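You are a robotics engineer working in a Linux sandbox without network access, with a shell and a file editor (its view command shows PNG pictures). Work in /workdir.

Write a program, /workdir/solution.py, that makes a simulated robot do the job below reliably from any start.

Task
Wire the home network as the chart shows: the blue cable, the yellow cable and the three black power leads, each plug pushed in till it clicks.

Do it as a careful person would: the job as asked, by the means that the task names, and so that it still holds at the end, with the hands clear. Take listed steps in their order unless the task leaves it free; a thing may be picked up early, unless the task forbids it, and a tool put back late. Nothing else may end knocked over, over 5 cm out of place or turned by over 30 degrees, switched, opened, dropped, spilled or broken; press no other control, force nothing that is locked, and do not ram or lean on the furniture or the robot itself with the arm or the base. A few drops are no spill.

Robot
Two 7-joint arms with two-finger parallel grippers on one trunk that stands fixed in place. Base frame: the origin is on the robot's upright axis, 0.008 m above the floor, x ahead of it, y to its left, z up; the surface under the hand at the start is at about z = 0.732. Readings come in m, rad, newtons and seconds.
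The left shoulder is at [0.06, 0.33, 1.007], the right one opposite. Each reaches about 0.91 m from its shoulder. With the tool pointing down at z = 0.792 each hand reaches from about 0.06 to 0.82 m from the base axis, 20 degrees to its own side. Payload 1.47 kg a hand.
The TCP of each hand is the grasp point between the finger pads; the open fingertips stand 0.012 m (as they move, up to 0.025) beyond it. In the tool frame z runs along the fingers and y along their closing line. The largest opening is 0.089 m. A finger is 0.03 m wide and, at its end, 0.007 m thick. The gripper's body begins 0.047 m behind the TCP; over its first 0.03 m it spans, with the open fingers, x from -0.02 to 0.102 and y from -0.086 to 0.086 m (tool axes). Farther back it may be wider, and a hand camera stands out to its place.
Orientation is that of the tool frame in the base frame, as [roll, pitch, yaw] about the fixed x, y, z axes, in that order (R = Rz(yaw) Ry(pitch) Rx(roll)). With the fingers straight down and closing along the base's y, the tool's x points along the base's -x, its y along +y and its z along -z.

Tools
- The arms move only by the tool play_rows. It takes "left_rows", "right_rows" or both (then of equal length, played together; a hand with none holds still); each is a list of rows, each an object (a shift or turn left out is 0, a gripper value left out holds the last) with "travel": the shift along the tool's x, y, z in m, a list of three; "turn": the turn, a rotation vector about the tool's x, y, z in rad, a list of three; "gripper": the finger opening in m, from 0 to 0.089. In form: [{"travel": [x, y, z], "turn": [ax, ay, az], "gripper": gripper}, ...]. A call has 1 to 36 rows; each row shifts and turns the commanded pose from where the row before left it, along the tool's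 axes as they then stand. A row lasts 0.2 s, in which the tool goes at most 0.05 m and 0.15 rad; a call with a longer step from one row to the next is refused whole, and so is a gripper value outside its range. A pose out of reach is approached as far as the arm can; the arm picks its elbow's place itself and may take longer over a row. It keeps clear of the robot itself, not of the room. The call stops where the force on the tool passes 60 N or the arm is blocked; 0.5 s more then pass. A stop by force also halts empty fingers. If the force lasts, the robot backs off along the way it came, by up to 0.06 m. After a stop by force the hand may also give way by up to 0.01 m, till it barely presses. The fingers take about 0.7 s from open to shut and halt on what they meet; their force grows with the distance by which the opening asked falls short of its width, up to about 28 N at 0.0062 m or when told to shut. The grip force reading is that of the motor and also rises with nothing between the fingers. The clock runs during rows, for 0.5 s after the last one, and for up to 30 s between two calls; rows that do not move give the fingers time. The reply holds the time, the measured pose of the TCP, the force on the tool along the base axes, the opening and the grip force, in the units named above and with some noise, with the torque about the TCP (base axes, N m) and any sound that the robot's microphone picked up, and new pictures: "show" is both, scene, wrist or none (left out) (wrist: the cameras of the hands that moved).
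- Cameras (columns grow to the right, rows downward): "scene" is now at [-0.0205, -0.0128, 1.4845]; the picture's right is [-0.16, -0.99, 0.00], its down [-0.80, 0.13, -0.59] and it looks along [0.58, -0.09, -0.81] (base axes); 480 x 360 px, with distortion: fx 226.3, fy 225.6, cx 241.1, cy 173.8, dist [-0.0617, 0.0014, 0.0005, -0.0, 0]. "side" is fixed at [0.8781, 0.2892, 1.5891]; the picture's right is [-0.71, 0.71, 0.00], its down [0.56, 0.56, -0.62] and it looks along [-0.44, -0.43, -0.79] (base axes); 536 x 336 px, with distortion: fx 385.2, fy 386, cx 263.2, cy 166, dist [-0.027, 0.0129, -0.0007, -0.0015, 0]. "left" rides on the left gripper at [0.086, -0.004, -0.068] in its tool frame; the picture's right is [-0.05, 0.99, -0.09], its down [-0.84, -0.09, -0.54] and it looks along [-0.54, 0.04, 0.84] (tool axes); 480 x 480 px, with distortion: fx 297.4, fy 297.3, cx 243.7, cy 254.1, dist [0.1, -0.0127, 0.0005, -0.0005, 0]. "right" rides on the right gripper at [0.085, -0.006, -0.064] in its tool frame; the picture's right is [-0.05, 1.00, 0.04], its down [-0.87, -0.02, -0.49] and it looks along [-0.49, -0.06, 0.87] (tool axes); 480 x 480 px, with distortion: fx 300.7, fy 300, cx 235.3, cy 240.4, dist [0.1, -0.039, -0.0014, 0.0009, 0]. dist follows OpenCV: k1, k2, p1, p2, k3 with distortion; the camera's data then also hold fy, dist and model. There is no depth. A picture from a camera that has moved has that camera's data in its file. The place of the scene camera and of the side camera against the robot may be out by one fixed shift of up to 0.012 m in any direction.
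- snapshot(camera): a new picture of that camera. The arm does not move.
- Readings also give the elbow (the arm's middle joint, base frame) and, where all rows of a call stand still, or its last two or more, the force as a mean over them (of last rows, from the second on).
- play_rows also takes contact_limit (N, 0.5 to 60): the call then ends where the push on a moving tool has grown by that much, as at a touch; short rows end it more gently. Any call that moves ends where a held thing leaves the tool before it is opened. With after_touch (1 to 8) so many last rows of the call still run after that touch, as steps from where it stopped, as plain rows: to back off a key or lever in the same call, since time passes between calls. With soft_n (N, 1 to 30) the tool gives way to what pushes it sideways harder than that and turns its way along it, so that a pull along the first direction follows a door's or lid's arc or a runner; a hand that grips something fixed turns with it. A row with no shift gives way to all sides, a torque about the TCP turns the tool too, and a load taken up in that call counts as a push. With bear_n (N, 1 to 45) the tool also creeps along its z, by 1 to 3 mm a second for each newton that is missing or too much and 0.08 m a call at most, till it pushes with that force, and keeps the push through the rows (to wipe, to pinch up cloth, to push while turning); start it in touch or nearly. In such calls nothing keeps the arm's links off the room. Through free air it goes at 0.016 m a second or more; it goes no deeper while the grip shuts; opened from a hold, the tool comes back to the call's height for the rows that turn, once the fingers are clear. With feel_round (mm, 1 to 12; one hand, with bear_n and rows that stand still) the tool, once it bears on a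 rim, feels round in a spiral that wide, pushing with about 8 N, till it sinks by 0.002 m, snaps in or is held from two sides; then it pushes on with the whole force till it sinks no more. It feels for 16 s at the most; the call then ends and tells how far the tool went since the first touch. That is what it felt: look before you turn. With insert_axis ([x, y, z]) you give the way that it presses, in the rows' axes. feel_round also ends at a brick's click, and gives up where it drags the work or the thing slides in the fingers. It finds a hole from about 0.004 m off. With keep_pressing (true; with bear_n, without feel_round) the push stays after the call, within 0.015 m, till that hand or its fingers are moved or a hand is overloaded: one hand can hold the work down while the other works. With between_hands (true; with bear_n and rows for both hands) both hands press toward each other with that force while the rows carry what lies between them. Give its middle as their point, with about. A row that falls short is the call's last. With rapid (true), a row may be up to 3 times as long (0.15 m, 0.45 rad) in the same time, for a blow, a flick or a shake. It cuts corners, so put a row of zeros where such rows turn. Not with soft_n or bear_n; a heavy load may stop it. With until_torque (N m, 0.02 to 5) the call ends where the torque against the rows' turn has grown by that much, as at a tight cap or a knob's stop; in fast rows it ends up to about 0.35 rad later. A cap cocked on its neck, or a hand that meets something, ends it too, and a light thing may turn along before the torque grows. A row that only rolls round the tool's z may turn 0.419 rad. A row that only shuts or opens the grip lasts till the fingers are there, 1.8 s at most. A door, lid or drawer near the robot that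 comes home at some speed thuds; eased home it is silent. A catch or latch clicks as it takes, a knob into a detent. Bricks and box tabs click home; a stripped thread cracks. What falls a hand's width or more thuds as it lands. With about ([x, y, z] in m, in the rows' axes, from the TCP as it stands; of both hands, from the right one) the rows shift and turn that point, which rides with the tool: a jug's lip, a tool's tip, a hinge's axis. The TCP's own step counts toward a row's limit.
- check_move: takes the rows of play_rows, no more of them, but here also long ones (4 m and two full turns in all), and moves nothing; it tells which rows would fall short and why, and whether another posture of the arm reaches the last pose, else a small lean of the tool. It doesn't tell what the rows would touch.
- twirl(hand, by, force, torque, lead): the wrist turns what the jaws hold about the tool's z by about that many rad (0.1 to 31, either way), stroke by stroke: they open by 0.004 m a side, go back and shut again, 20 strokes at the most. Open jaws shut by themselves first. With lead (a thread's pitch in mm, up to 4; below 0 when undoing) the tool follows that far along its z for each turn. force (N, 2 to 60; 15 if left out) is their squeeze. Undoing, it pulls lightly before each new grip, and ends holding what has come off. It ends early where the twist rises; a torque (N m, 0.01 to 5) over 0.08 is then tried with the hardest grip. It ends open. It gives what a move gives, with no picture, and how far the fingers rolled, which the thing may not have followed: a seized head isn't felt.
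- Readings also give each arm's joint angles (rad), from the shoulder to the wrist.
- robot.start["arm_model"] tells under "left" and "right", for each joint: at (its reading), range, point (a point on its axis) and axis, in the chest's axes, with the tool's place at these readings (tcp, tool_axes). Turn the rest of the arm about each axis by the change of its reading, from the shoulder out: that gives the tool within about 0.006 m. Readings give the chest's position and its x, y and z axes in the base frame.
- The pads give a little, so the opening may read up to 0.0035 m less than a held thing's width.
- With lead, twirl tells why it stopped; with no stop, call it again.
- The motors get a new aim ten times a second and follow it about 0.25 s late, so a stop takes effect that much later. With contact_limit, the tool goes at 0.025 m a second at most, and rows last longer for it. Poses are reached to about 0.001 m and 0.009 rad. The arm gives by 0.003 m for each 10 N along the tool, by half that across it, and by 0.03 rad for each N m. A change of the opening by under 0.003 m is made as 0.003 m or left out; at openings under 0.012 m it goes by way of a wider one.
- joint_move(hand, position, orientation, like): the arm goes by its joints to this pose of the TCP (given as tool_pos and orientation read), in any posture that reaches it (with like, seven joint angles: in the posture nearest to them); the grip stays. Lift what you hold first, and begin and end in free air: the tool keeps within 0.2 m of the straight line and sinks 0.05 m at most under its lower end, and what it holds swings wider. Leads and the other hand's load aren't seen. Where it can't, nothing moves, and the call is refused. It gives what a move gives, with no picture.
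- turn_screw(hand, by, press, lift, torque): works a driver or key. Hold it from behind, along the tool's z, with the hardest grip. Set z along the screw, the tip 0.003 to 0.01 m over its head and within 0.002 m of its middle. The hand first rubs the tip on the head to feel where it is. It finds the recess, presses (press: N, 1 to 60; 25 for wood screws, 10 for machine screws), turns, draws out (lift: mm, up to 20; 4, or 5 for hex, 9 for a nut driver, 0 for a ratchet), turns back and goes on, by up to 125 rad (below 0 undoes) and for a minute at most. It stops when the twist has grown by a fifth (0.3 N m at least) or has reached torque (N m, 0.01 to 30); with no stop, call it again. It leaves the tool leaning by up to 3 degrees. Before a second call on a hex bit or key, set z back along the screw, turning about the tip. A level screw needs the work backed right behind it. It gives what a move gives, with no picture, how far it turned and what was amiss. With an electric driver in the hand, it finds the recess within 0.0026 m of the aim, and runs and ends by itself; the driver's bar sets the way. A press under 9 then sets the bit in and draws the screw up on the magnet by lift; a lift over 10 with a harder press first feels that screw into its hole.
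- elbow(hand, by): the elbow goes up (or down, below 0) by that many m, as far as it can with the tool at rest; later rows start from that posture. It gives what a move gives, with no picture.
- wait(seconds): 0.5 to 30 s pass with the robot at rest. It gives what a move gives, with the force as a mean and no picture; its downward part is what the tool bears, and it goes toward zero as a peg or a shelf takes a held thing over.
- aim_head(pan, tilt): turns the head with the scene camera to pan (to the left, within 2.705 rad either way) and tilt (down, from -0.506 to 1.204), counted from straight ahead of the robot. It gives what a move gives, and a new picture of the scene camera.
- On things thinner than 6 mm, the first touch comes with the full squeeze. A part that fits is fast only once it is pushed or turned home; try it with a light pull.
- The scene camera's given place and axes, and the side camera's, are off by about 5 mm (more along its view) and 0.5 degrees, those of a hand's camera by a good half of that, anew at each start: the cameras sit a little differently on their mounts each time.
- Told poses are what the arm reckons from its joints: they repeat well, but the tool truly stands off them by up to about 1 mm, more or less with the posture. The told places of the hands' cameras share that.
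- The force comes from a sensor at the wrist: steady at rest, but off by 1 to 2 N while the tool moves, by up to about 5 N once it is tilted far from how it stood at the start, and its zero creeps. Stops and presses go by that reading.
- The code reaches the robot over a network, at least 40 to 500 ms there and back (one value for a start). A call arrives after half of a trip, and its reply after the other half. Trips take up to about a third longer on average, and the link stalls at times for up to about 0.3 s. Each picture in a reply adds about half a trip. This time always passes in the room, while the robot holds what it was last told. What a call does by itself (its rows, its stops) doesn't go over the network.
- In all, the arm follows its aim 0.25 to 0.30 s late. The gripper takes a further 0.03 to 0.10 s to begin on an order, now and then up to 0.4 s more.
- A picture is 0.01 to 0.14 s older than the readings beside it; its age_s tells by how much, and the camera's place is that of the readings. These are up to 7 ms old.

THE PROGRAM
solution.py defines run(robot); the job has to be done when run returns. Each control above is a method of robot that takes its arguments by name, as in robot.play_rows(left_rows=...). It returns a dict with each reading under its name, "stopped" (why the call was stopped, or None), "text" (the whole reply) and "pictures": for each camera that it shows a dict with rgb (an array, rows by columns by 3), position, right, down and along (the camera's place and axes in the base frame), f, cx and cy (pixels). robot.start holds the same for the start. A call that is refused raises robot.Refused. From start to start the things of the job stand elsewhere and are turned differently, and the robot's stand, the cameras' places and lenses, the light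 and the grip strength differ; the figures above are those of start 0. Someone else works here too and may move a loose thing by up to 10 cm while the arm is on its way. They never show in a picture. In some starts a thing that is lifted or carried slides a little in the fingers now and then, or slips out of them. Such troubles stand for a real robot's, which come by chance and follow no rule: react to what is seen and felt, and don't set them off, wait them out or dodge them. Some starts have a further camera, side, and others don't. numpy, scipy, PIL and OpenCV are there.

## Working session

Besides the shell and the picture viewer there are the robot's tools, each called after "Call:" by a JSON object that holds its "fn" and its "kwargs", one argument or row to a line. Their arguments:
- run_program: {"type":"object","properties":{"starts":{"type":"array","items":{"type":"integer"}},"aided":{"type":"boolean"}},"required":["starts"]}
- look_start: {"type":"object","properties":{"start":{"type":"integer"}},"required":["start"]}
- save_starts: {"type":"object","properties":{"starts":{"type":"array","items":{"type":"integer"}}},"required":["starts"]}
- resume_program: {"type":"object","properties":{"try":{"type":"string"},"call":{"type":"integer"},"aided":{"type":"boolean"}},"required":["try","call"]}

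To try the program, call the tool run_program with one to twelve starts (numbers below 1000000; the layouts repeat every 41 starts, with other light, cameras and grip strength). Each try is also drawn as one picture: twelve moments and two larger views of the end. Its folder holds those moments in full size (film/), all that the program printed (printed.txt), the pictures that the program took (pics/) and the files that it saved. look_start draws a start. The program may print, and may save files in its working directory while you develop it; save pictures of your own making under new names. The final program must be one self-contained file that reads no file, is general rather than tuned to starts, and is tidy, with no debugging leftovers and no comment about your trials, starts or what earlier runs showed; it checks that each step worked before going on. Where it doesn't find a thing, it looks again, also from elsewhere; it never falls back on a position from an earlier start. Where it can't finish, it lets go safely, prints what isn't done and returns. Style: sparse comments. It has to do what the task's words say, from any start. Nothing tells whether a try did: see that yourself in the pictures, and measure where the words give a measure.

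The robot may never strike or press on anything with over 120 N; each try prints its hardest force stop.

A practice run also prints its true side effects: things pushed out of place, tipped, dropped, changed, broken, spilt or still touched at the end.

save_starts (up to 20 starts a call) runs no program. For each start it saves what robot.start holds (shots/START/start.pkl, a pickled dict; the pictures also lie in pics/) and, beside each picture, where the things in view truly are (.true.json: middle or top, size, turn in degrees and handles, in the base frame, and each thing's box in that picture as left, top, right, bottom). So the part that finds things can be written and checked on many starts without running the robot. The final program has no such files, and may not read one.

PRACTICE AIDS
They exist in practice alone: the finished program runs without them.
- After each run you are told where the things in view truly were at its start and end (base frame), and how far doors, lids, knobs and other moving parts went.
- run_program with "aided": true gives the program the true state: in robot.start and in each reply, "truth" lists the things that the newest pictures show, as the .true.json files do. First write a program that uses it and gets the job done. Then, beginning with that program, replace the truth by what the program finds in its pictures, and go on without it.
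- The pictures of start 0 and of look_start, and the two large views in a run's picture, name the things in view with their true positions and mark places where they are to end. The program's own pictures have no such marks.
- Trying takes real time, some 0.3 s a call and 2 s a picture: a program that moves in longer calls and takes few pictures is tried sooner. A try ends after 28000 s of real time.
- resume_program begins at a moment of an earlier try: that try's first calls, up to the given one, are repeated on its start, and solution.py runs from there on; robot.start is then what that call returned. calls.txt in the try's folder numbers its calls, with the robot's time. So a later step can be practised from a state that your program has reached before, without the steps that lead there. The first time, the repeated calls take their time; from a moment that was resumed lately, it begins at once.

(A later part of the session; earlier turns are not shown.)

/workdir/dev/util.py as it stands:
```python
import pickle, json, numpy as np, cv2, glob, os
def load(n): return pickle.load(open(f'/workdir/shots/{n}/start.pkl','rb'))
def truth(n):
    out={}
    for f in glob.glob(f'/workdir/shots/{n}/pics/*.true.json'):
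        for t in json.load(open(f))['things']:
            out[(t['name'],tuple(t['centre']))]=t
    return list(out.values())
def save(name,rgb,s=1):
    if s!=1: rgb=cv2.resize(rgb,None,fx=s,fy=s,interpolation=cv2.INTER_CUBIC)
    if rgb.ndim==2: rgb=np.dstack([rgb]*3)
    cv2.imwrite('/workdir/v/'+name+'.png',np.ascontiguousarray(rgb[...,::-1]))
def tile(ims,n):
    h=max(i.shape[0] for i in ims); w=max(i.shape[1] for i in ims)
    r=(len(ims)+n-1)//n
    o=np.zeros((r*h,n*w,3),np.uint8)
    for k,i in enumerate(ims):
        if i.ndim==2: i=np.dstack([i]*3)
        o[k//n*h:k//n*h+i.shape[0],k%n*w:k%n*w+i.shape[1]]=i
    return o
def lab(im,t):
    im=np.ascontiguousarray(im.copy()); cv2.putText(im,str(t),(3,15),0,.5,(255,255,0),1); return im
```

```bash
cd /workdir/dev; python3 -c "
from util import *
save('a',tile([lab(load(n)['pictures']['scene']['rgb'][:300,50:430],n) for n in range(14,29)],5))
save('b',tile([lab(load(n)['pictures']['scene']['rgb'][:300,50:430],n) for n in range(29,40)],5))
for n in range(40):
    if n==8: continue
    T=truth(n)
    print(n,' | '.join('%s %.2f %.2f %.3f y%d t%d'%(t['name'][:3],*t['centre'],t.get('yaw',0),t.get('tilt',0)) for t in T if 'plug' in t['name']))
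print(set(t['name'] for n in range(9,40) for t in truth(n)))
print(set((t['name'],tuple(t.get('size',()))) for n in range(9,40) for t in truth(n)))
"
```

```text
0 blu 0.35 0.12 0.739 y26 t90 | blu 0.33 -0.45 0.739 y153 t90 | yel 0.41 0.19 0.739 y33 t90 | yel 0.44 -0.24 0.739 y175 t90 | bla 0.51 0.05 0.738 y-13 t90 | bla 0.45 -0.51 0.738 y164 t90 | bla 0.44 0.27 0.738 y5 t90 | bla 0.49 -0.28 0.738 y-178 t90 | bla 0.56 0.16 0.738 y-40 t90 | bla 0.50 -0.36 0.738 y173 t90
1 blu 0.54 0.14 0.811 y-27 t89 | blu 0.29 -0.40 0.740 y149 t88 | yel 0.29 0.23 0.740 y-26 t90 | yel 0.30 -0.21 0.740 y-162 t90 | bla 0.45 0.07 0.739 y-5 t90 | bla 0.31 -0.47 0.739 y178 t90 | bla 0.37 0.24 0.739 y-5 t90 | bla 0.33 -0.26 0.739 y118 t90 | bla 0.43 0.18 0.739 y46 t90 | bla 0.46 -0.35 0.739 y145 t90
2 blu 0.34 0.27 0.754 y-3 t90 | blu 0.43 -0.31 0.754 y-154 t90 | yel 0.30 0.28 0.754 y0 t90 | yel 0.42 -0.14 0.754 y-146 t90 | bla 0.47 0.14 0.754 y-5 t89 | bla 0.55 -0.41 0.754 y-174 t90 | bla 0.40 0.34 0.754 y10 t90 | bla 0.46 -0.21 0.754 y179 t90 | bla 0.47 0.26 0.754 y-23 t90 | bla 0.54 -0.25 0.754 y174 t90
3 blu 0.32 0.29 0.756 y4 t90 | blu 0.26 -0.31 0.756 y166 t90 | yel 0.26 0.11 0.756 y17 t90 | yel 0.33 -0.32 0.756 y-171 t89 | bla 0.37 0.04 0.755 y5 t90 | bla 0.43 -0.47 0.755 y-120 t90 | bla 0.41 0.05 0.755 y28 t90 | bla 0.49 -0.49 0.755 y-151 t90 | bla 0.52 0.23 0.755 y4 t90 | bla 0.52 -0.32 0.755 y-175 t90
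4 blu 0.28 0.13 0.754 y4 t90 | blu 0.29 -0.48 0.754 y174 t90 | yel 0.34 0.16 0.754 y-35 t88 | yel 0.29 -0.25 0.754 y-162 t90 | bla 0.25 0.18 0.753 y-21 t90 | bla 0.31 -0.34 0.753 y-176 t90 | bla 0.41 0.16 0.753 y-44 t90 | bla 0.34 -0.35 0.753 y151 t90 | bla 0.48 0.04 0.753 y-73 t90 | bla 0.41 -0.46 0.753 y-154 t90
5 blu 0.25 0.34 0.743 y14 t90 | blu 0.34 -0.26 0.743 y-171 t90 | yel 0.32 0.24 0.743 y-6 t90 | yel 0.37 -0.20 0.743 y-165 t90 | bla 0.37 0.34 0.742 y-12 t90 | bla 0.56 -0.17 0.742 y-167 t90 | bla 0.49 0.31 0.742 y6 t90 | bla 0.40 -0.16 0.742 y-128 t90 | bla 0.42 0.27 0.742 y12 t90 | bla 0.54 -0.28 0.742 y-168 t90
6 blu 0.30 0.38 0.755 y4 t90 | blu 0.34 -0.22 0.755 y-176 t90 | yel 0.35 0.28 0.756 y-41 t87 | yel 0.30 -0.09 0.755 y-139 t90 | bla 0.49 0.37 0.754 y1 t90 | bla 0.50 -0.20 0.754 y-179 t90 | bla 0.53 0.30 0.754 y-10 t90 | bla 0.40 -0.23 0.754 y140 t90 | bla 0.38 0.29 0.754 y26 t90 | bla 0.54 -0.24 0.755 y-158 t88
7 blu 0.29 0.27 0.753 y8 t88 | blu 0.35 -0.33 0.752 y-175 t90 | yel 0.34 0.36 0.752 y-10 t90 | yel 0.42 -0.08 0.752 y-171 t90 | bla 0.27 0.35 0.752 y11 t90 | bla 0.38 -0.20 0.752 y-169 t90 | bla 0.50 0.29 0.752 y-4 t90 | bla 0.47 -0.27 0.752 y176 t90 | bla 0.54 0.16 0.752 y-60 t89 | bla 0.54 -0.30 0.752 y-148 t90
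9 blu 0.39 0.40 0.754 y-1 t90 | blu 0.34 -0.21 0.754 y175 t90 | yel 0.35 0.28 0.755 y10 t87 | yel 0.41 -0.17 0.754 y-172 t90 | bla 0.41 0.24 0.754 y-15 t90 | bla 0.55 -0.21 0.754 y161 t90 | bla 0.53 0.47 0.754 y1 t90 | bla 0.53 -0.06 0.754 y177 t88 | bla 0.47 0.36 0.754 y43 t89 | bla 0.59 -0.18 0.754 y-173 t90
10 blu 0.41 0.14 0.738 y16 t90 | blu 0.42 -0.41 0.738 y-139 t90 | yel 0.46 0.25 0.738 y-20 t90 | yel 0.54 -0.17 0.739 y-169 t90 | bla 0.59 0.23 0.738 y17 t90 | bla 0.42 -0.26 0.738 y-149 t89 | bla 0.65 0.13 0.738 y23 t88 | bla 0.61 -0.39 0.738 y145 t90 | bla 0.69 0.14 0.738 y-11 t90 | bla 0.53 -0.39 0.738 y156 t90
11 blu 0.45 0.37 0.751 y9 t90 | blu 0.37 -0.21 0.751 y-159 t90 | yel 0.49 0.15 0.751 y-16 t90 | yel 0.46 -0.28 0.751 y-171 t90 | bla 0.54 0.20 0.750 y-6 t90 | bla 0.47 -0.36 0.750 y174 t90 | bla 0.68 0.30 0.750 y10 t90 | bla 0.51 -0.16 0.750 y163 t90 | bla 0.61 0.20 0.750 y-46 t90 | bla 0.53 -0.27 0.750 y108 t90
12 blu 0.27 0.20 0.753 y-12 t90 | blu 0.39 -0.38 0.753 y-141 t90 | yel 0.35 0.17 0.753 y18 t90 | yel 0.33 -0.24 0.753 y149 t90 | bla 0.41 0.13 0.753 y-3 t90 | bla 0.43 -0.35 0.753 y-172 t90 | bla 0.36 0.37 0.753 y21 t90 | bla 0.58 -0.15 0.753 y-148 t90 | bla 0.42 0.28 0.753 y19 t90 | bla 0.59 -0.26 0.753 y-153 t90
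13 blu 0.36 0.28 0.747 y-8 t90 | blu 0.25 -0.31 0.747 y160 t90 | yel 0.34 0.10 0.747 y-4 t90 | yel 0.34 -0.34 0.747 y-167 t88 | bla 0.37 0.06 0.746 y0 t90 | bla 0.35 -0.47 0.746 y-170 t90 | bla 0.56 0.20 0.746 y-23 t90 | bla 0.50 -0.30 0.746 y-144 t90 | bla 0.45 0.17 0.746 y-28 t90 | bla 0.43 -0.35 0.746 y-149 t90
14 blu 0.37 0.24 0.743 y-7 t90 | blu 0.34 -0.36 0.743 y172 t90 | yel 0.52 0.27 0.743 y-13 t90 | yel 0.35 -0.14 0.744 y151 t88 | bla 0.40 0.27 0.743 y19 t90 | bla 0.40 -0.28 0.743 y156 t90 | bla 0.57 0.19 0.743 y-24 t90 | bla 0.55 -0.34 0.743 y179 t90 | bla 0.57 0.12 0.743 y-13 t90 | bla 0.44 -0.41 0.743 y163 t90
15 blu 0.50 0.34 0.751 y-48 t89 | blu 0.44 -0.22 0.750 y179 t90 | yel 0.32 0.32 0.750 y62 t90 | yel 0.39 -0.06 0.750 y151 t90 | bla 0.54 0.14 0.750 y-2 t90 | bla 0.54 -0.40 0.750 y147 t90 | bla 0.56 0.38 0.750 y-6 t90 | bla 0.50 -0.18 0.750 y174 t90 | bla 0.47 0.25 0.750 y-17 t90 | bla 0.51 -0.29 0.750 y-159 t90
16 blu 0.34 0.40 0.747 y-19 t90 | blu 0.36 -0.18 0.747 y154 t89 | yel 0.40 0.32 0.747 y-33 t90 | yel 0.35 -0.10 0.747 y-174 t90 | bla 0.28 0.31 0.746 y9 t90 | bla 0.39 -0.24 0.746 y-168 t90 | bla 0.41 0.28 0.746 y25 t90 | bla 0.54 -0.25 0.746 y176 t90 | bla 0.47 0.30 0.746 y46 t90 | bla 0.47 -0.19 0.746 y-165 t90
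17 blu 0.49 0.32 0.740 y-5 t90 | blu 0.44 -0.28 0.740 y175 t90 | yel 0.45 0.35 0.740 y-13 t90 | yel 0.41 -0.07 0.740 y-152 t90 | bla 0.49 0.19 0.740 y-6 t90 | bla 0.42 -0.33 0.740 y129 t90 | bla 0.58 0.27 0.740 y-33 t90 | bla 0.54 -0.26 0.740 y164 t90 | bla 0.62 0.27 0.740 y-32 t90 | bla 0.56 -0.23 0.740 y165 t90
18 blu 0.32 0.18 0.748 y-37 t90 | blu 0.28 -0.39 0.748 y178 t90 | yel 0.41 0.15 0.748 y33 t90 | yel 0.34 -0.24 0.748 y126 t90 | bla 0.51 0.09 0.747 y-11 t90 | bla 0.43 -0.41 0.747 y-135 t90 | bla 0.57 0.25 0.747 y-7 t90 | bla 0.47 -0.29 0.747 y-154 t90 | bla 0.50 0.30 0.747 y11 t90 | bla 0.47 -0.23 0.747 y141 t90
19 blu 0.26 0.10 0.739 y-1 t90 | blu 0.23 -0.50 0.739 y-162 t90 | yel 0.37 0.27 0.739 y-8 t90 | yel 0.36 -0.17 0.739 y162 t90 | bla 0.47 0.05 0.738 y-28 t88 | bla 0.37 -0.46 0.738 y-171 t90 | bla 0.43 0.28 0.738 y4 t90 | bla 0.47 -0.28 0.738 y-176 t90 | bla 0.31 0.12 0.738 y40 t90 | bla 0.44 -0.39 0.738 y-136 t90
20 blu 0.38 0.37 0.746 y-1 t90 | blu 0.27 -0.21 0.746 y154 t90 | yel 0.50 0.36 0.746 y16 t90 | yel 0.43 -0.05 0.746 y155 t90 | bla 0.42 0.20 0.745 y7 t90 | bla 0.37 -0.32 0.745 y-163 t90 | bla 0.59 0.22 0.745 y-30 t90 | bla 0.46 -0.24 0.745 y163 t90 | bla 0.58 0.10 0.745 y-50 t90 | bla 0.53 -0.36 0.745 y-168 t90
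21 blu 0.31 0.10 0.747 y-1 t90 | blu 0.38 -0.49 0.747 y176 t90 | yel 0.42 0.30 0.747 y-9 t90 | yel 0.43 -0.14 0.747 y-173 t90 | bla 0.44 0.09 0.746 y1 t90 | bla 0.52 -0.46 0.746 y-172 t90 | bla 0.42 0.20 0.746 y25 t90 | bla 0.51 -0.34 0.746 y-177 t90 | bla 0.51 0.20 0.746 y-11 t90 | bla 0.40 -0.35 0.746 y169 t90
22 blu 0.48 0.27 0.754 y-11 t90 | blu 0.36 -0.33 0.754 y169 t90 | yel 0.41 0.25 0.754 y-5 t90 | yel 0.33 -0.17 0.754 y164 t90 | bla 0.47 0.14 0.754 y-11 t90 | bla 0.36 -0.41 0.754 y169 t90 | bla 0.61 0.21 0.754 y40 t90 | bla 0.46 -0.26 0.754 y-159 t90 | bla 0.58 0.22 0.754 y-41 t90 | bla 0.54 -0.29 0.754 y125 t90
23 blu 0.28 0.10 0.755 y30 t90 | blu 0.33 -0.48 0.755 y175 t90 | yel 0.34 0.29 0.755 y6 t90 | yel 0.43 -0.13 0.755 y-149 t90 | bla 0.45 0.07 0.754 y-51 t90 | bla 0.47 -0.43 0.754 y-172 t90 | bla 0.40 0.28 0.754 y11 t90 | bla 0.45 -0.25 0.754 y-141 t90 | bla 0.45 0.23 0.754 y3 t90 | bla 0.57 -0.28 0.754 y149 t90
24 blu 0.41 0.12 0.752 y-34 t90 | blu 0.31 -0.44 0.752 y146 t90 | yel 0.54 0.22 0.752 y20 t90 | yel 0.47 -0.20 0.752 y155 t90 | bla 0.61 0.12 0.752 y-20 t87 | bla 0.42 -0.41 0.751 y160 t90 | bla 0.46 0.19 0.751 y30 t90 | bla 0.43 -0.27 0.752 y-169 t90 | bla 0.60 0.26 0.751 y-4 t90 | bla 0.53 -0.24 0.751 y-151 t89
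25 blu 0.38 0.25 0.739 y-50 t87 | blu 0.36 -0.24 0.738 y139 t89 | yel 0.29 0.25 0.738 y34 t90 | yel 0.29 -0.16 0.738 y177 t90 | bla 0.42 0.28 0.738 y64 t90 | bla 0.48 -0.21 0.738 y179 t89 | bla 0.42 0.15 0.738 y57 t89 | bla 0.42 -0.34 0.738 y131 t90 | bla 0.51 0.23 0.738 y-17 t90 | bla 0.56 -0.31 0.738 y-167 t90
26 blu 0.38 0.17 0.737 y8 t90 | blu 0.48 -0.42 0.737 y-154 t90 | yel 0.45 0.29 0.737 y-19 t90 | yel 0.41 -0.15 0.737 y173 t90 | bla 0.50 0.33 0.736 y21 t90 | bla 0.48 -0.17 0.737 y153 t90 | bla 0.56 0.23 0.736 y-38 t90 | bla 0.46 -0.29 0.736 y152 t90 | bla 0.68 0.14 0.736 y-5 t90 | bla 0.63 -0.42 0.736 y175 t90
27 blu 0.28 0.26 0.747 y20 t90 | blu 0.29 -0.34 0.747 y-169 t90 | yel 0.30 0.42 0.747 y39 t90 | yel 0.34 0.01 0.747 y162 t90 | bla 0.45 0.43 0.747 y-1 t90 | bla 0.54 -0.12 0.747 y-171 t90 | bla 0.49 0.43 0.747 y2 t90 | bla 0.46 -0.12 0.747 y180 t90 | bla 0.44 0.30 0.747 y-26 t90 | bla 0.44 -0.20 0.748 y-145 t90
28 blu 0.33 0.15 0.748 y-14 t90 | blu 0.34 -0.44 0.748 y-159 t90 | yel 0.37 0.28 0.748 y-19 t90 | yel 0.38 -0.16 0.748 y-164 t90 | bla 0.43 0.27 0.747 y-8 t90 | bla 0.31 -0.25 0.747 y145 t90 | bla 0.48 0.23 0.747 y25 t90 | bla 0.39 -0.26 0.747 y129 t90 | bla 0.56 0.19 0.747 y-9 t90 | bla 0.50 -0.36 0.747 y172 t90
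29 blu 0.27 0.19 0.738 y6 t90 | blu 0.30 -0.41 0.738 y-165 t90 | yel 0.29 0.19 0.738 y-13 t90 | yel 0.33 -0.25 0.738 y-179 t90 | bla 0.46 0.09 0.738 y29 t89 | bla 0.44 -0.42 0.738 y-164 t90 | bla 0.52 0.22 0.738 y-10 t90 | bla 0.52 -0.33 0.738 y-150 t90 | bla 0.33 0.27 0.738 y67 t90 | bla 0.54 -0.22 0.738 y-155 t90
30 blu 0.45 0.29 0.755 y23 t90 | blu 0.54 -0.29 0.755 y173 t90 | yel 0.41 0.28 0.755 y-5 t90 | yel 0.43 -0.16 0.755 y173 t90 | bla 0.47 0.16 0.755 y2 t90 | bla 0.50 -0.40 0.755 y-177 t90 | bla 0.51 0.24 0.755 y31 t90 | bla 0.67 -0.29 0.755 y-154 t90 | bla 0.62 0.15 0.755 y-21 t90 | bla 0.55 -0.36 0.755 y126 t90
31 blu 0.29 0.28 0.745 y22 t90 | blu 0.35 -0.31 0.745 y-160 t90 | yel 0.31 0.31 0.745 y22 t90 | yel 0.35 -0.12 0.745 y165 t90 | bla 0.35 0.30 0.745 y50 t90 | bla 0.42 -0.21 0.745 y-147 t90 | bla 0.41 0.38 0.745 y-33 t90 | bla 0.55 -0.12 0.745 y-166 t90 | bla 0.52 0.38 0.745 y37 t90 | bla 0.47 -0.11 0.745 y-126 t90
32 blu 0.41 0.27 0.744 y-36 t90 | blu 0.29 -0.31 0.744 y178 t90 | yel 0.50 0.26 0.744 y-30 t90 | yel 0.33 -0.15 0.744 y166 t90 | bla 0.49 0.12 0.743 y-13 t90 | bla 0.42 -0.43 0.743 y166 t90 | bla 0.39 0.18 0.743 y0 t90 | bla 0.40 -0.34 0.743 y-135 t90 | bla 0.56 0.17 0.743 y5 t90 | bla 0.52 -0.39 0.743 y179 t90
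33 blu 0.27 0.33 0.739 y-33 t90 | blu 0.30 -0.23 0.739 y158 t90 | yel 0.30 0.44 0.739 y5 t90 | yel 0.34 -0.01 0.739 y-175 t90 | bla 0.36 0.30 0.738 y-21 t90 | bla 0.41 -0.23 0.738 y140 t90 | bla 0.48 0.29 0.738 y-28 t90 | bla 0.53 -0.21 0.738 y-171 t90 | bla 0.39 0.39 0.738 y7 t90 | bla 0.41 -0.15 0.738 y117 t89
34 blu 0.29 0.26 0.741 y-25 t90 | blu 0.40 -0.31 0.741 y-166 t90 | yel 0.42 0.29 0.741 y-10 t90 | yel 0.47 -0.14 0.741 y-150 t90 | bla 0.39 0.20 0.740 y5 t90 | bla 0.46 -0.32 0.740 y-167 t90 | bla 0.47 0.31 0.740 y-25 t90 | bla 0.55 -0.21 0.740 y-166 t90 | bla 0.49 0.24 0.740 y4 t90 | bla 0.54 -0.33 0.740 y-176 t90
35 blu 0.28 0.33 0.741 y10 t90 | blu 0.36 -0.27 0.741 y178 t90 | yel 0.47 0.47 0.741 y-18 t90 | yel 0.42 0.03 0.742 y170 t88 | bla 0.52 0.20 0.741 y-13 t90 | bla 0.46 -0.29 0.741 y143 t90 | bla 0.36 0.38 0.741 y-60 t90 | bla 0.41 -0.12 0.741 y155 t90 | bla 0.50 0.34 0.741 y11 t90 | bla 0.48 -0.17 0.741 y166 t90
36 blu 0.40 0.13 0.756 y12 t90 | blu 0.50 -0.44 0.756 y164 t90 | yel 0.42 0.31 0.757 y25 t89 | yel 0.42 -0.12 0.757 y169 t89 | bla 0.48 0.30 0.756 y0 t90 | bla 0.49 -0.26 0.756 y169 t90 | bla 0.56 0.19 0.756 y-15 t89 | bla 0.69 -0.35 0.756 y-164 t90 | bla 0.50 0.26 0.756 y13 t90 | bla 0.62 -0.25 0.756 y-149 t90
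37 blu 0.40 0.28 0.752 y-3 t90 | blu 0.36 -0.33 0.752 y177 t90 | yel 0.63 0.29 0.752 y-15 t90 | yel 0.43 -0.10 0.753 y147 t88 | bla 0.50 0.16 0.752 y-6 t90 | bla 0.44 -0.40 0.752 y172 t90 | bla 0.47 0.29 0.752 y2 t90 | bla 0.51 -0.27 0.752 y-177 t90 | bla 0.66 0.24 0.752 y-12 t90 | bla 0.58 -0.30 0.752 y148 t90
38 blu 0.44 0.31 0.748 y-25 t90 | blu 0.38 -0.27 0.749 y-171 t90 | yel 0.43 0.11 0.748 y-7 t90 | yel 0.53 -0.31 0.749 y-149 t88 | bla 0.41 0.19 0.748 y-24 t90 | bla 0.37 -0.34 0.748 y-147 t90 | bla 0.47 0.29 0.748 y38 t90 | bla 0.51 -0.19 0.748 y166 t90 | bla 0.51 0.10 0.748 y-17 t90 | bla 0.51 -0.42 0.748 y-177 t90
39 blu 0.39 0.30 0.748 y29 t90 | blu 0.46 -0.30 0.748 y-173 t90 | yel 0.44 0.22 0.748 y16 t90 | yel 0.51 -0.22 0.748 y-169 t90 | bla 0.50 0.16 0.747 y8 t90 | bla 0.57 -0.40 0.747 y-172 t90 | bla 0.64 0.22 0.747 y12 t90 | bla 0.69 -0.30 0.747 y-169 t90 | bla 0.56 0.23 0.747 y-48 t90 | bla 0.59 -0.29 0.747 y132 t90
{'black power lead', 'black power plug', 'yellow network plug', 'yellow network cable', 'wiring chart', 'blue network cable', 'blue network plug'}
{('black power lead', ()), ('wiring chart', (0.446, 0.205, 0.282)), ('blue network plug', (0.015, 0.013, 0.05)), ('wiring chart', (0.451, 0.207, 0.285)), ('wiring chart', (0.394, 0.181, 0.249)), ('yellow network plug', (0.015, 0.013, 0.05)), ('wiring chart', (0.426, 0.195, 0.269)), ('yellow network cable', ()), ('wiring chart', (0.416, 0.191, 0.263)), ('blue network cable', ()), ('black power plug', (0.012, 0.012, 0.046))}
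```

View /workdir/v/a.png

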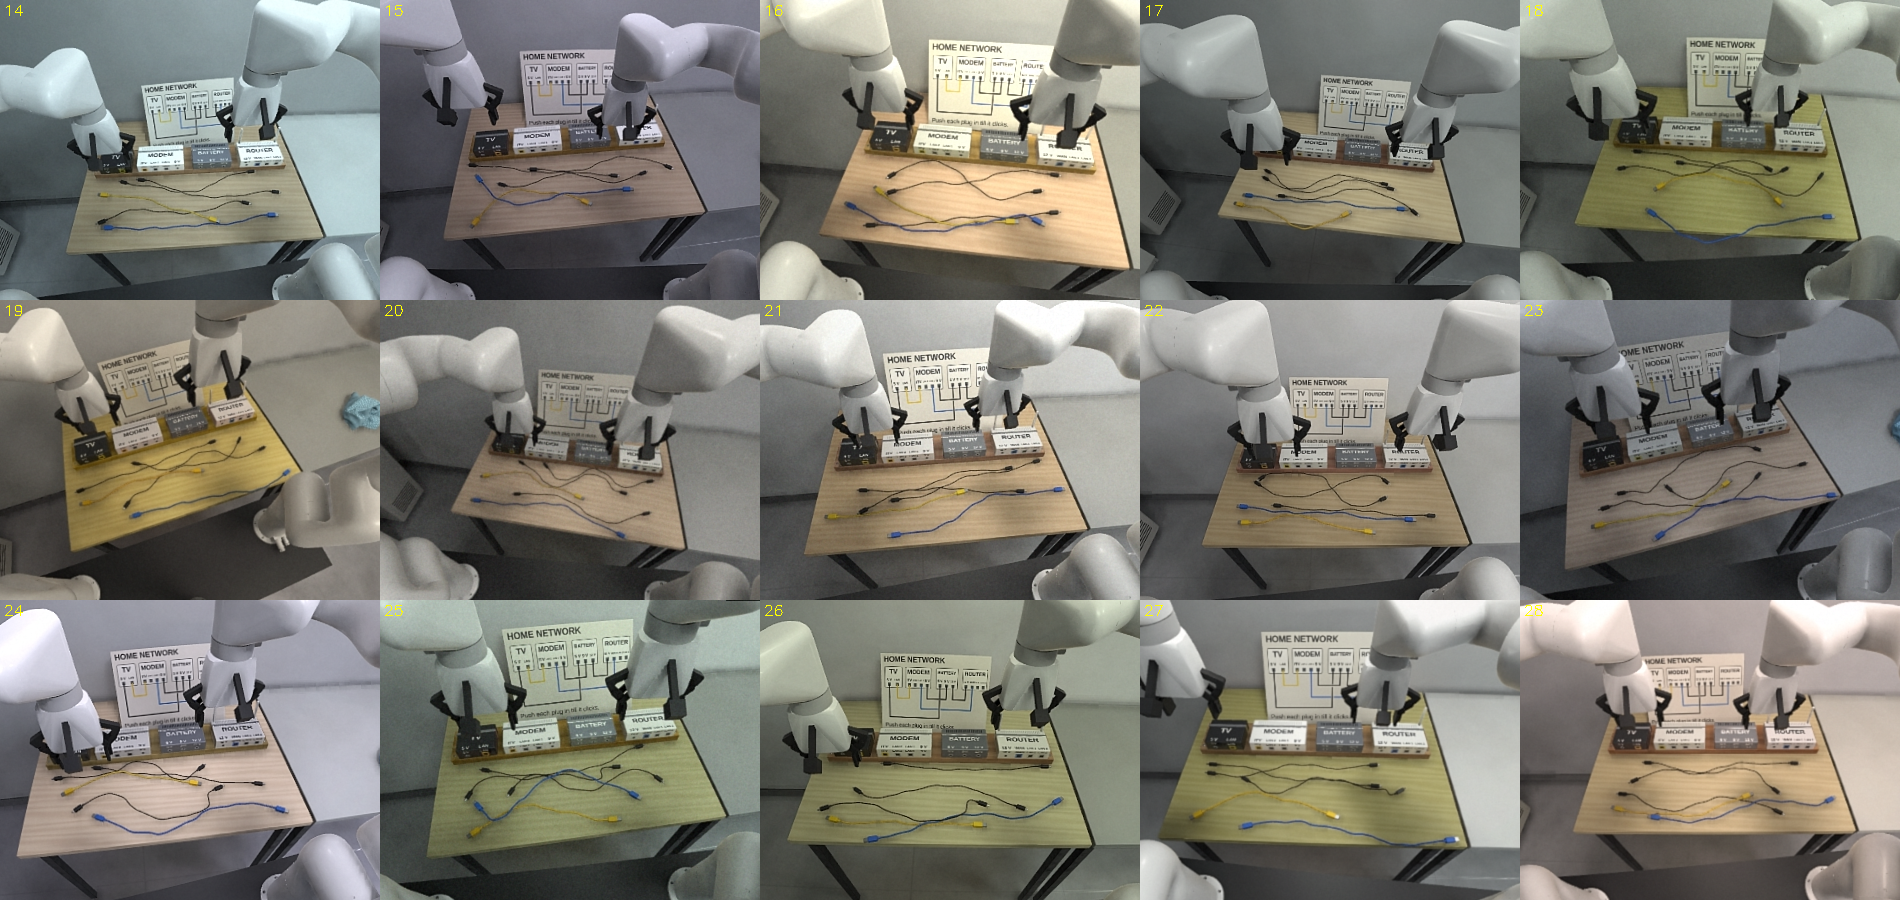

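View /workdir/v/b.png

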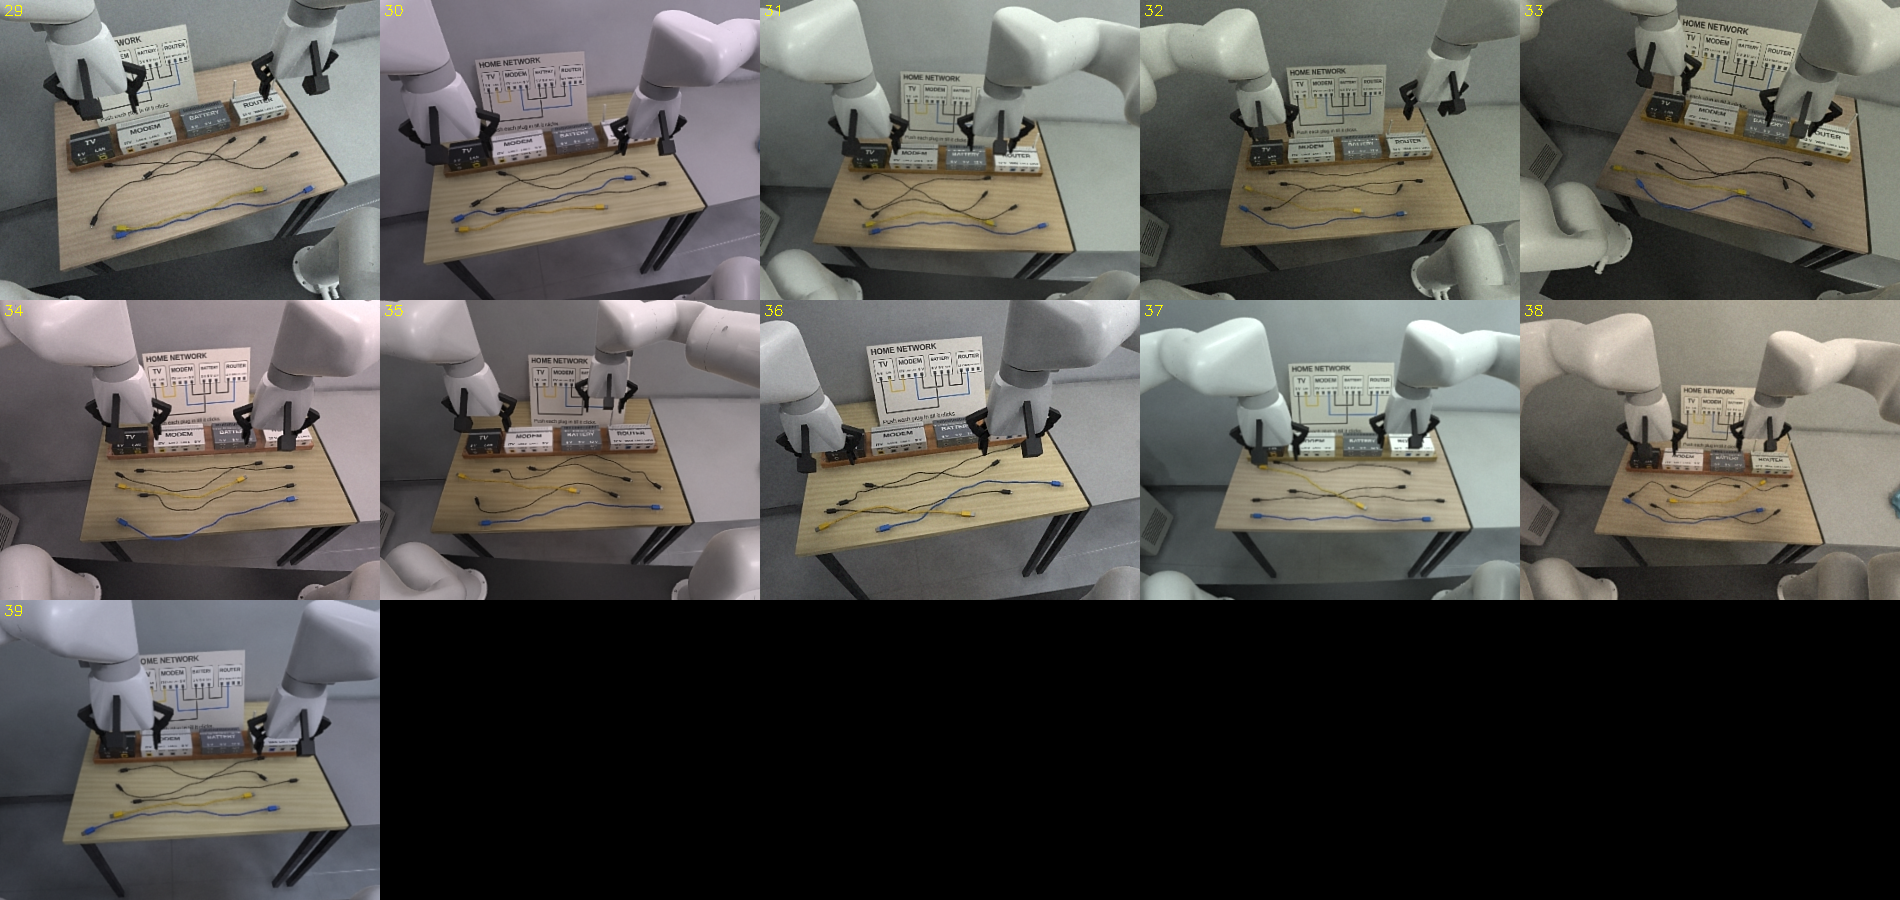

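```bash
cd /workdir; cat > dev/base.py <<'E'
import numpy as np, cv2, pickle, time, os
from scipy.spatial.transform import Rotation as Rot
DOWN=np.diag([-1.,1,-1])
def Rz(a): return Rot.from_rotvec([0,0,a]).as_matrix()
def Ry(a): return Rot.from_rotvec([0,a,0]).as_matrix()
def Rx(a): return Rot.from_rotvec([a,0,0]).as_matrix()
def tool(yaw,tilt=0): return Rz(yaw)@Ry(-tilt)@DOWN
class B:
    def __init__(s,robot):
        s.r=robot; s.last=robot.start; s.log=[]; s.t0=time.time()
    def pose(s,h):
        return np.array(s.last[h+'_tool_pos']),Rot.from_euler('xyz',s.last[h+'_orientation']).as_matrix()
    def rows(s,h,way,step=.04,ang=.12,grip=None):
        p,R=s.pose(h); out=[]
        for q,S in way:
            q=np.array(q,float)
            rv=Rot.from_matrix(R.T@S).as_rotvec()
            n=max(1,int(np.ceil(max(np.linalg.norm(q-p)/step,np.linalg.norm(rv)/ang))))
            d=(q-p)/n
            for i in range(n):
                out.append({'travel':(R.T@d).tolist(),'turn':(rv/n).tolist()})
                R=R@Rot.from_rotvec(rv/n).as_matrix()
            p=q
        if grip is not None: out[0]['gripper']=grip
        return out
    def call(s,name,tag='',**k):
        t=time.time()
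        r=getattr(s.r,name)(**k)
        if 'left_tool_pos' in r or 'right_tool_pos' in r: s.last={**s.last,**r}
        s.log.append((tag,name,dict(r)))
        return r
    def go(s,h,way,tag='',step=.04,ang=.12,grip=None,still=0,**k):
        rows=s.rows(h,way,step,ang,grip)+[{}]*still
        while len(rows)>36:
            s.call('play_rows',**{h+'_rows':rows[:36]}); rows=rows[36:]
        r=s.call('play_rows',tag,**{h+'_rows':rows},**k)
        s.rep(h,tag,r,way[-1])
        return r
    def rep(s,h,tag,r,w=None):
        p,R=s.pose(h)
        e='' if w is None else 'err %s %.3f'%(np.round((p-w[0])*1000,1),Rot.from_matrix(R.T@w[1]).magnitude())
        ex={k:v for k,v in r.items() if not k.startswith(('left_','right_','chest','head')) and k not in('text','pictures','t','truth','stopped')}
        print('[%.0f] %s t=%.1f'%(time.time()-s.t0,tag,r['t']),p,e,'F',r[h+'_contact_force'],'w',r[h+'_grip_width'],r[h+'_grasp_force'],r['stopped'] or '',ex or '')
    def dump(s): pickle.dump(s.log,open('log.pkl','wb'))
E
cat dev/base.py > solution.py; cat >> solution.py <<'E'
def run(robot):
    b=B(robot)
    print(os.getcwd())
    try:
        r=b.go('left',[([.5,.14,.86],tool(0,.4))],'a',show='wrist',still=2); print(r['text'])
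        r=b.go('left',[([.56,.14,.80],tool(0,.4))],'b',show='wrist',still=2)
        r=b.go('left',[([.56,.02,.80],tool(0,.4))],'c',show='wrist',still=2)
        r=b.go('right',[([.56,-.37,.80],tool(0,.4))],'d',show='wrist',still=2)
        r=b.go('left',[([.408,.192,.83],tool(np.radians(123),0))],'e',show='wrist',still=2)
        r=b.go('left',[([.408,.192,.77],tool(np.radians(123),0))],'f',show='wrist',still=2)
        r=b.go('left',[([.408,.192,.77],tool(np.radians(33),0))],'g',show='wrist',still=2)
        r=b.go('left',[([.443,.272,.77],tool(np.radians(95),0))],'h',show='wrist',still=2)
        r=b.go('left',[([.443,.272,.77],tool(np.radians(185),0))],'i',show='wrist',still=2)
        r=b.go('left',[([.408,.192,.77],tool(np.radians(270),0))],'j',show='wrist',still=2); print(r['text'])
        r=b.go('right',[([.56,-.18,.80],tool(0,.4))],'k',show='wrist',still=2)
        r=b.go('right',[([.60,-.12,.98],tool(0,.7))],'l',show='both',still=2)
        print(b.call('check_move',right_rows=b.rows('right',[([.75,.2,.8],tool(0,0))],step=1,ang=3))['text'])
        r=b.call('check_move',right_rows=b.rows('right',[([.6,-.2,.8],tool(1.5,0))],step=.1,ang=.3)); print(r)
        r=b.call('snapshot',camera='right'); print({k:v for k,v in r.items() if k!='pictures'})
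    finally:
        b.dump()
E
```

```text
(no output)
```

Call:
{"fn": "run_program", "kwargs": {
  "starts": [0],
  "aided": true
}}

```text
start 0: the program ran to its end; ended at 39 s after 15 calls; force stops 0; side effects: none; picture: runs/004_start0/film.png
truly, at the start (base frame, m): blue network cable middle [0.397, -0.168, 0.735]; blue network plug middle [0.347, 0.12, 0.739], turned 26.0 degrees; blue network plug middle [0.325, -0.452, 0.739], turned 153.0 degrees; yellow network cable middle [0.449, -0.022, 0.735]; yellow network plug middle [0.408, 0.192, 0.739], turned 33.0 degrees; yellow network plug middle [0.443, -0.245, 0.739], turned 175.0 degrees; black power lead middle [0.468, -0.226, 0.735]; black power plug middle [0.508, 0.051, 0.738], turned -13.0 degrees; black power plug middle [0.45, -0.506, 0.738], turned 164.0 degrees; black power lead middle [0.477, -0.003, 0.734]; black power plug middle [0.443, 0.272, 0.738], turned 5.0 degrees; black power plug middle [0.487, -0.284, 0.738], turned -178.0 degrees; black power lead middle [0.51, -0.091, 0.734]; black power plug middle [0.562, 0.158, 0.738], turned -40.0 degrees; black power plug middle [0.503, -0.363, 0.738], turned 173.0 degrees
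truly, at the end (base frame, m): blue network cable middle [0.397, -0.168, 0.735]; blue network plug middle [0.347, 0.12, 0.739], turned 26.0 degrees; blue network plug middle [0.325, -0.452, 0.739], turned 153.0 degrees; yellow network cable middle [0.449, -0.022, 0.735]; yellow network plug middle [0.408, 0.192, 0.739], turned 33.0 degrees; yellow network plug middle [0.443, -0.245, 0.739], turned 175.0 degrees; black power lead middle [0.468, -0.226, 0.735]; black power plug middle [0.508, 0.051, 0.738], turned -13.0 degrees; black power plug middle [0.45, -0.506, 0.738], turned 164.0 degrees; black power lead middle [0.477, -0.003, 0.734]; black power plug middle [0.443, 0.272, 0.738], turned 5.0 degrees; black power plug middle [0.487, -0.284, 0.738], turned -178.0 degrees; black power lead middle [0.51, -0.091, 0.734]; black power plug middle [0.562, 0.158, 0.738], turned -40.0 degrees; black power plug middle [0.503, -0.363, 0.738], turned 173.0 degrees; wiring chart middle [0.848, -0.171, 0.859], turned -100.0 degrees
99, 0.739], [0.336, -0.431, 0.739], [0.336, -0.431, 0.739], [0.358, 0.099, 0.739]], 'top_z': 0.739}, {'name': 'blue network plug', 'centre': [0.347, 0.12, 0.739], 'size': [0.015, 0.013, 0.05], 'yaw': 26.0, 'tilt': 90, 'foot_top_z': [0.732, 0.745]}, {'name': 'blue network plug', 'centre': [0.325, -0.452, 0.739], 'size': [0.015, 0.013, 0.05], 'yaw': 153.0, 'tilt': 90, 'foot_top_z': [0.732, 0.745]}, {'name': 'yellow network cable', 'centre': [0.449, -0.022, 0.735], 'corners': [[0.42, 0.172, 0.739], [0.446, -0.222, 0.739], [0.446, -0.222, 0.739], [0.42, 0.172, 0.739]], 'top_z': 0.739}, {'name': 'yellow network plug', 'centre': [0.408, 0.192, 0.739], 'size': [0.015, 0.013, 0.05], 'yaw': 33.0, 'tilt': 90, 'foot_top_z': [0.732, 0.745]}, {'name': 'yellow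 network plug', 'centre': [0.443, -0.245, 0.739], 'size': [0.015, 0.013, 0.05], 'yaw': 175.0, 'tilt': 90, 'foot_top_z': [0.732, 0.745]}, {'name': 'black power lead', 'centre': [0.468, -0.226, 0.735], 'corners': [[0.503, 0.03, 0.738], [0.455, -0.486, 0.738], [0.455, -0.486, 0.738], [0.503, 0.03, 0.738]], 'top_z': 0.738}, {'name': 'black power plug', 'centre': [0.508, 0.051, 0.738], 'size': [0.012, 0.012, 0.046], 'yaw': -13.0, 'tilt': 90, 'foot_top_z': [0.732, 0.744]}, {'name': 'black power plug', 'centre': [0.45, -0.506, 0.738], 'size': [0.012, 0.012, 0.046], 'yaw': 164.0, 'tilt': 90, 'foot_top_z': [0.732, 0.744]}, {'name': 'black power lead', 'centre': [0.477, -0.003, 0.734], 'corners': [[0.445, 0.251, 0.738], [0.487, -0.262, 0.738], [0.487, -0.262, 0.738], [0.445, 0.251, 0.738]], 'top_z': 0.738}, {'name': 'black power plug', 'centre': [0.443, 0.272, 0.738], 'size': [0.012, 0.012, 0.046], 'yaw': 5.0, 'tilt': 90, 'foot_top_z': [0.732, 0.744]}, {'name': 'black power plug', 'centre': [0.487, -0.284, 0.738], 'size': [0.012, 0.012, 0.046], 'yaw': -178.0, 'tilt': 90, 'foot_top_z': [0.732, 0.744]}, {'name': 'black power lead', 'centre': [0.51, -0.091, 0.734], 'corners': [[0.549, 0.142, 0.738], [0.506, -0.342, 0.738], [0.506, -0.342, 0.738], [0.549, 0.142, 0.738]], 'top_z': 0.738}, {'name': 'black power plug', 'centre': [0.562, 0.158, 0.738], 'size': [0.012, 0.012, 0.046], 'yaw': -40.0, 'tilt': 90, 'foot_top_z': [0.732, 0.744]}, {'name': 'black power plug', 'centre': [0.503, -0.363, 0.738], 'size': [0.012, 0.012, 0.046], 'yaw': 173.0, 'tilt': 90, 'foot_top_z': [0.732, 0.744]}, {'name': 'wiring chart', 'centre': [0.848, -0.171, 0.859], 'size': [0.401, 0.184, 0.254], 'yaw': -100.0, 'tilt': 0, 'foot_top_z': [0.732, 0.986]}]}
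```

```bash
cd /workdir; ls runs runs/004_start0 runs/004_start0/pics; cut -c1-600 runs/004_start0/printed.txt; cut -c1-200 runs/004_start0/calls.txt; cd dev; cat >> util.py <<'E'
def rundir(k): return sorted(glob.glob('/workdir/runs/%03d_*'%k))[0]
def log(k): return pickle.load(open(rundir(k)+'/log.pkl','rb'))
def pics(k): return [(t,c,p) for t,n,r in log(k) for c,p in (r.get('pictures') or {}).items()]
E
python3 -c "
from util import *
P=[lab(p['rgb'][::-1,::-1],t) for t,c,p in pics(4) if c in('left','right')]
save('a',tile(P[:12],4))
"
```

```text
runs:
004_start0

runs/004_start0:
calls.txt
film
film.png
log.pkl
pics
printed.txt
solution.py

runs/004_start0/pics:
000_left.json
000_left.png
000_right.json
000_right.png
000_scene.json
000_scene.png
000_side.json
000_side.png
001_left.json
001_left.png
002_left.json
002_left.png
003_left.json
003_left.png
005_right.json
005_right.png
006_left.json
006_left.png
008_left.json
008_left.png
009_left.json
009_left.png
011_left.json
011_left.png
012_left.json
012_left.png
014_left.json
014_left.png
015_right.json
015_right.png
017_right.json
017_right.png
017_scene.json
017_scene.png
020_right.json
020_right.png
/workdir/runs/004_start0
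[2] a t=2.1 [0.4996 0.1405 0.8599] err [-0.4  0.5 -0.1] 0.005 F [-0.1, -0.4, 0.1] w 0.0889 0.0  {"left joints allow a turn about the tool's z of": [0.698, -5.236]}
t: 2.1
left_tool_pos: [0.4996, 0.1405, 0.8599]
left_orientation: [3.138, 0.398, -3.14]
left_contact_force: [-0.1, -0.4, 0.1]
left_mean force: [0.29, -0.22, -0.23]
left_ft_torque: [0.05, -0.01, 0.03]
left_grip_width: 0.0889
left_grasp_force: 0.0
left_joint angles: [0.3, 0.03, 0.112, 2.473, -0.55, 0.316, -2.232]
left_elbow: [0.117, 0.306, 1.2979]
right_tool_pos: [0.3941, -0.3122, 1.0846]
right_orientation: [3.141, 0.0, -3.141]
right_contact_force: [0.0, -0.1, 0.0]
right_mean force: [0.03, -0.09, 0.01]
right_ft_torque: [0.0, 0.0, 0.0]
right_grip_width: 0.0889
right_grasp_force: 0.1
right_joint angles: [1.356, -0.888, -0.796, 2.114, -0.595, 1.71, -2.45]
right_elbow: [0.0531, -0.5369, 1.2201]
left joints allow a turn about the tool's z of: [0.698, -5.236]
chest position: [-0.0002, -0.0001, 1.007]
chest axes: [[1.0, 0.0, 0.0], [0.0, 1.0, 0.0], [0.0, 0.0, 1.0]]
head pan, tilt: [-0.155, 0.939]
[3] b t=4.1 [0.5607 0.1387 0.7996] err [ 0.7 -1.3 -0.4] 0.006 F [0.0, -0.3, -0.2] w 0.0889 0.2  {"left joints allow a turn about the tool's z of": [1.047, -6.283]}
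[5] c t=6.1 [0.5591 0.0201 0.7999] err [-0.9  0.1 -0.1] 0.004 F [-0.1, -0.6, 0.1] w 0.0889 0.1  {"left joints allow a turn about the tool's z of": [1.222, -6.283]}
[7] d t=9.3 [ 0.5598 -0.3699  0.8005] err [-0.2  0.1  0.5] 0.002 F [0.2, 0.3, 0.1] w 0.0889 0.0  {"right joints allow a turn about the tool's z of": [5.236, -0.698]}
[11] e t=14.5 [0.4083 0.1923 0.83  ] err [0.3 0.3 0. ] 0.007 F [0.2, -0.4, -0.1] w 0.0889 0.1  {"left joints allow a turn about the tool's z of": [2.443, -3.665]}
[13] f t=16.4 [0.4076 0.192  0.7705] err [-0.4  0.   0.5] 0.002 F [0.2, -0.3, -0.1] w 0.0889 0.1  {"left joints allow a turn about the tool's z of": [2.443, -4.363]}
[15] g t=20.6 [0.4075 0.1921 0.7707] err [-0.5  0.1  0.7] 0.004 F [0.2, -0.3, 0.1] w 0.0889 0.1  {"left joints allow a turn about the tool's z of": [0.873, -5.236]}
[18] h t=23.9 [0.4433 0.2719 0.77  ] err [ 0.3 -0.1  0. ] 0.001 F [0.1, -0.3, -0.2] w 0.0889 0.0  {"left joints allow a turn about the tool's z of": [1.745, -5.236]}
[20] i t=28.1 [0.4432 0.272  0.77  ] err [0.2 0.  0. ] 0.005 F [0.0, -0.1, 0.0] w 0.0889 0.1  {"left joints allow a turn about the tool's z of": [3.316, -3.665]}
[23] j t=32.1 [0.4083 0.1925 0.7696] err [ 0.3  0.5 -0.4] 0.002 F [0.0, -0.3, -0.1] w 0.0889 0.0  {"left joints allow a turn about the tool's z of": [5.061, -1.222]}
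t: 32.1
left_tool_pos: [0.4083, 0.1925, 0.7696]
left_orientation: [3.141, -0.002, 1.571]
left_contact_force: [0.0, -0.3, -0.1]
left_mean force: [0.07, -0.33, -0.08]
left_ft_torque: [0.05, 0.01, 0.0]
left_grip_width: 0.0889
left_grasp_force: 0.0
left_joint angles: [0.754, 0.11, -0.365, 2.597, 0.089, 0.443, 1.881]
left_elbow: [0.1321, 0.288, 1.293]
right_tool_pos: [0.5599, -0.3699, 0.8006]
right_orientation: [3.14, 0.401, 3.14]
right_contact_force: [0.1, 0.1, 0.2]
right_mean force: [0.15, 0.13, 0.19]
right_ft_torque: [-0.03, 0.0, 0.0]
right_grip_width: 0.0889
right_grasp_force: 0.1
right_joint angles: [1.686, -0.955, -1.796, 2.316, -1.587, 0.737, -2.21]
right_elbow: [0.139, -0.5681, 1.167]
left joints allow a turn about the tool's z of: [5.061, -1.222]
chest position: [-0.0002, -0.0001, 1.007]
chest axes: [[1.0, 0.0, 0.0], [0.0, 1.0, 0.0], [0.0, 0.0, 1.0]]
head pan, tilt: [-0.155, 0.939]
[25] k t=34.6 [ 0.56   -0.1802  0.799 ] err [ 0.  -0.2 -1. ] 0.002 F [0.0, 0.2, 0.2] w 0.0889 0.0  {"right joints allow a turn about the tool's z of": [4.887, -1.222]}
[28] l t=37.0 [ 0.5998 -0.1199  0.9802] err [-0.2  0.1  0.2] 0.003 F [0.6, 0.2, -0.1] w 0.0889 0.1  {"right joints allow a turn about the tool's z of": [4.712, -1.222]}
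right hand would fall short: row 1 (row 1: joint 1 at its end (1 is at the shoulder); short by 0.194 m and 0.349 rad; no clear posture reaches the last pose from here)
{'stopped': None, 'text': 'right hand would fall short: row 4, 5, 6 (row 4: joint 7 at its end (1 is at the shoulder); short by 0.004 m and 0.035 rad; another posture of the arm reaches the last pose)', 'right hand would fall short': 'row 4, 5, 6 (row 4: joint 7 at its end (1 is at the shoulder); short by 0.004 m and 0.035 rad; another posture of the arm reaches the last pose)', 'truth': [{'name': 'blue network cable', 'centre': [0.397, -0.168, 0.735], 'corners': [[0.358, 0.099, 0.739], [0.336, -0.431, 0.739], [0.336, -0.431, 0.739], [0.358, 0.099, 0.739]], 'top_z': 0.739}, {'name': 'blue netw
{'stopped': None, 'text': 'taken', 'taken': '', 'truth': [{'name': 'blue network cable', 'centre': [0.397, -0.168, 0.735], 'corners': [[0.358, 0.099, 0.739], [0.336, -0.431, 0.739], [0.336, -0.431, 0.739], [0.358, 0.099, 0.739]], 'top_z': 0.739}, {'name': 'blue network plug', 'centre': [0.347, 0.12, 0.739], 'size': [0.015, 0.013, 0.05], 'yaw': 26.0, 'tilt': 90, 'foot_top_z': [0.732, 0.745]}, {'name': 'blue network plug', 'centre': [0.325, -0.452, 0.739], 'size': [0.015, 0.013, 0.05], 'yaw': 153.0, 'tilt': 90, 'foot_top_z': [0.732, 0.745]}, {'name': 'yellow network cable', 'centre': [0.449, -0.
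1 2.1 s play_rows
2 4.1 s play_rows
3 6.1 s play_rows
4 9.3 s play_rows
5 14.5 s play_rows
6 16.4 s play_rows
7 20.6 s play_rows
8 23.9 s play_rows
9 28.1 s play_rows
10 32.1 s play_rows
11 34.6 s play_rows
12 37.0 s play_rows
13 37.6 s check_move
14 38.0 s check_move
15 38.4 s snapshot
```

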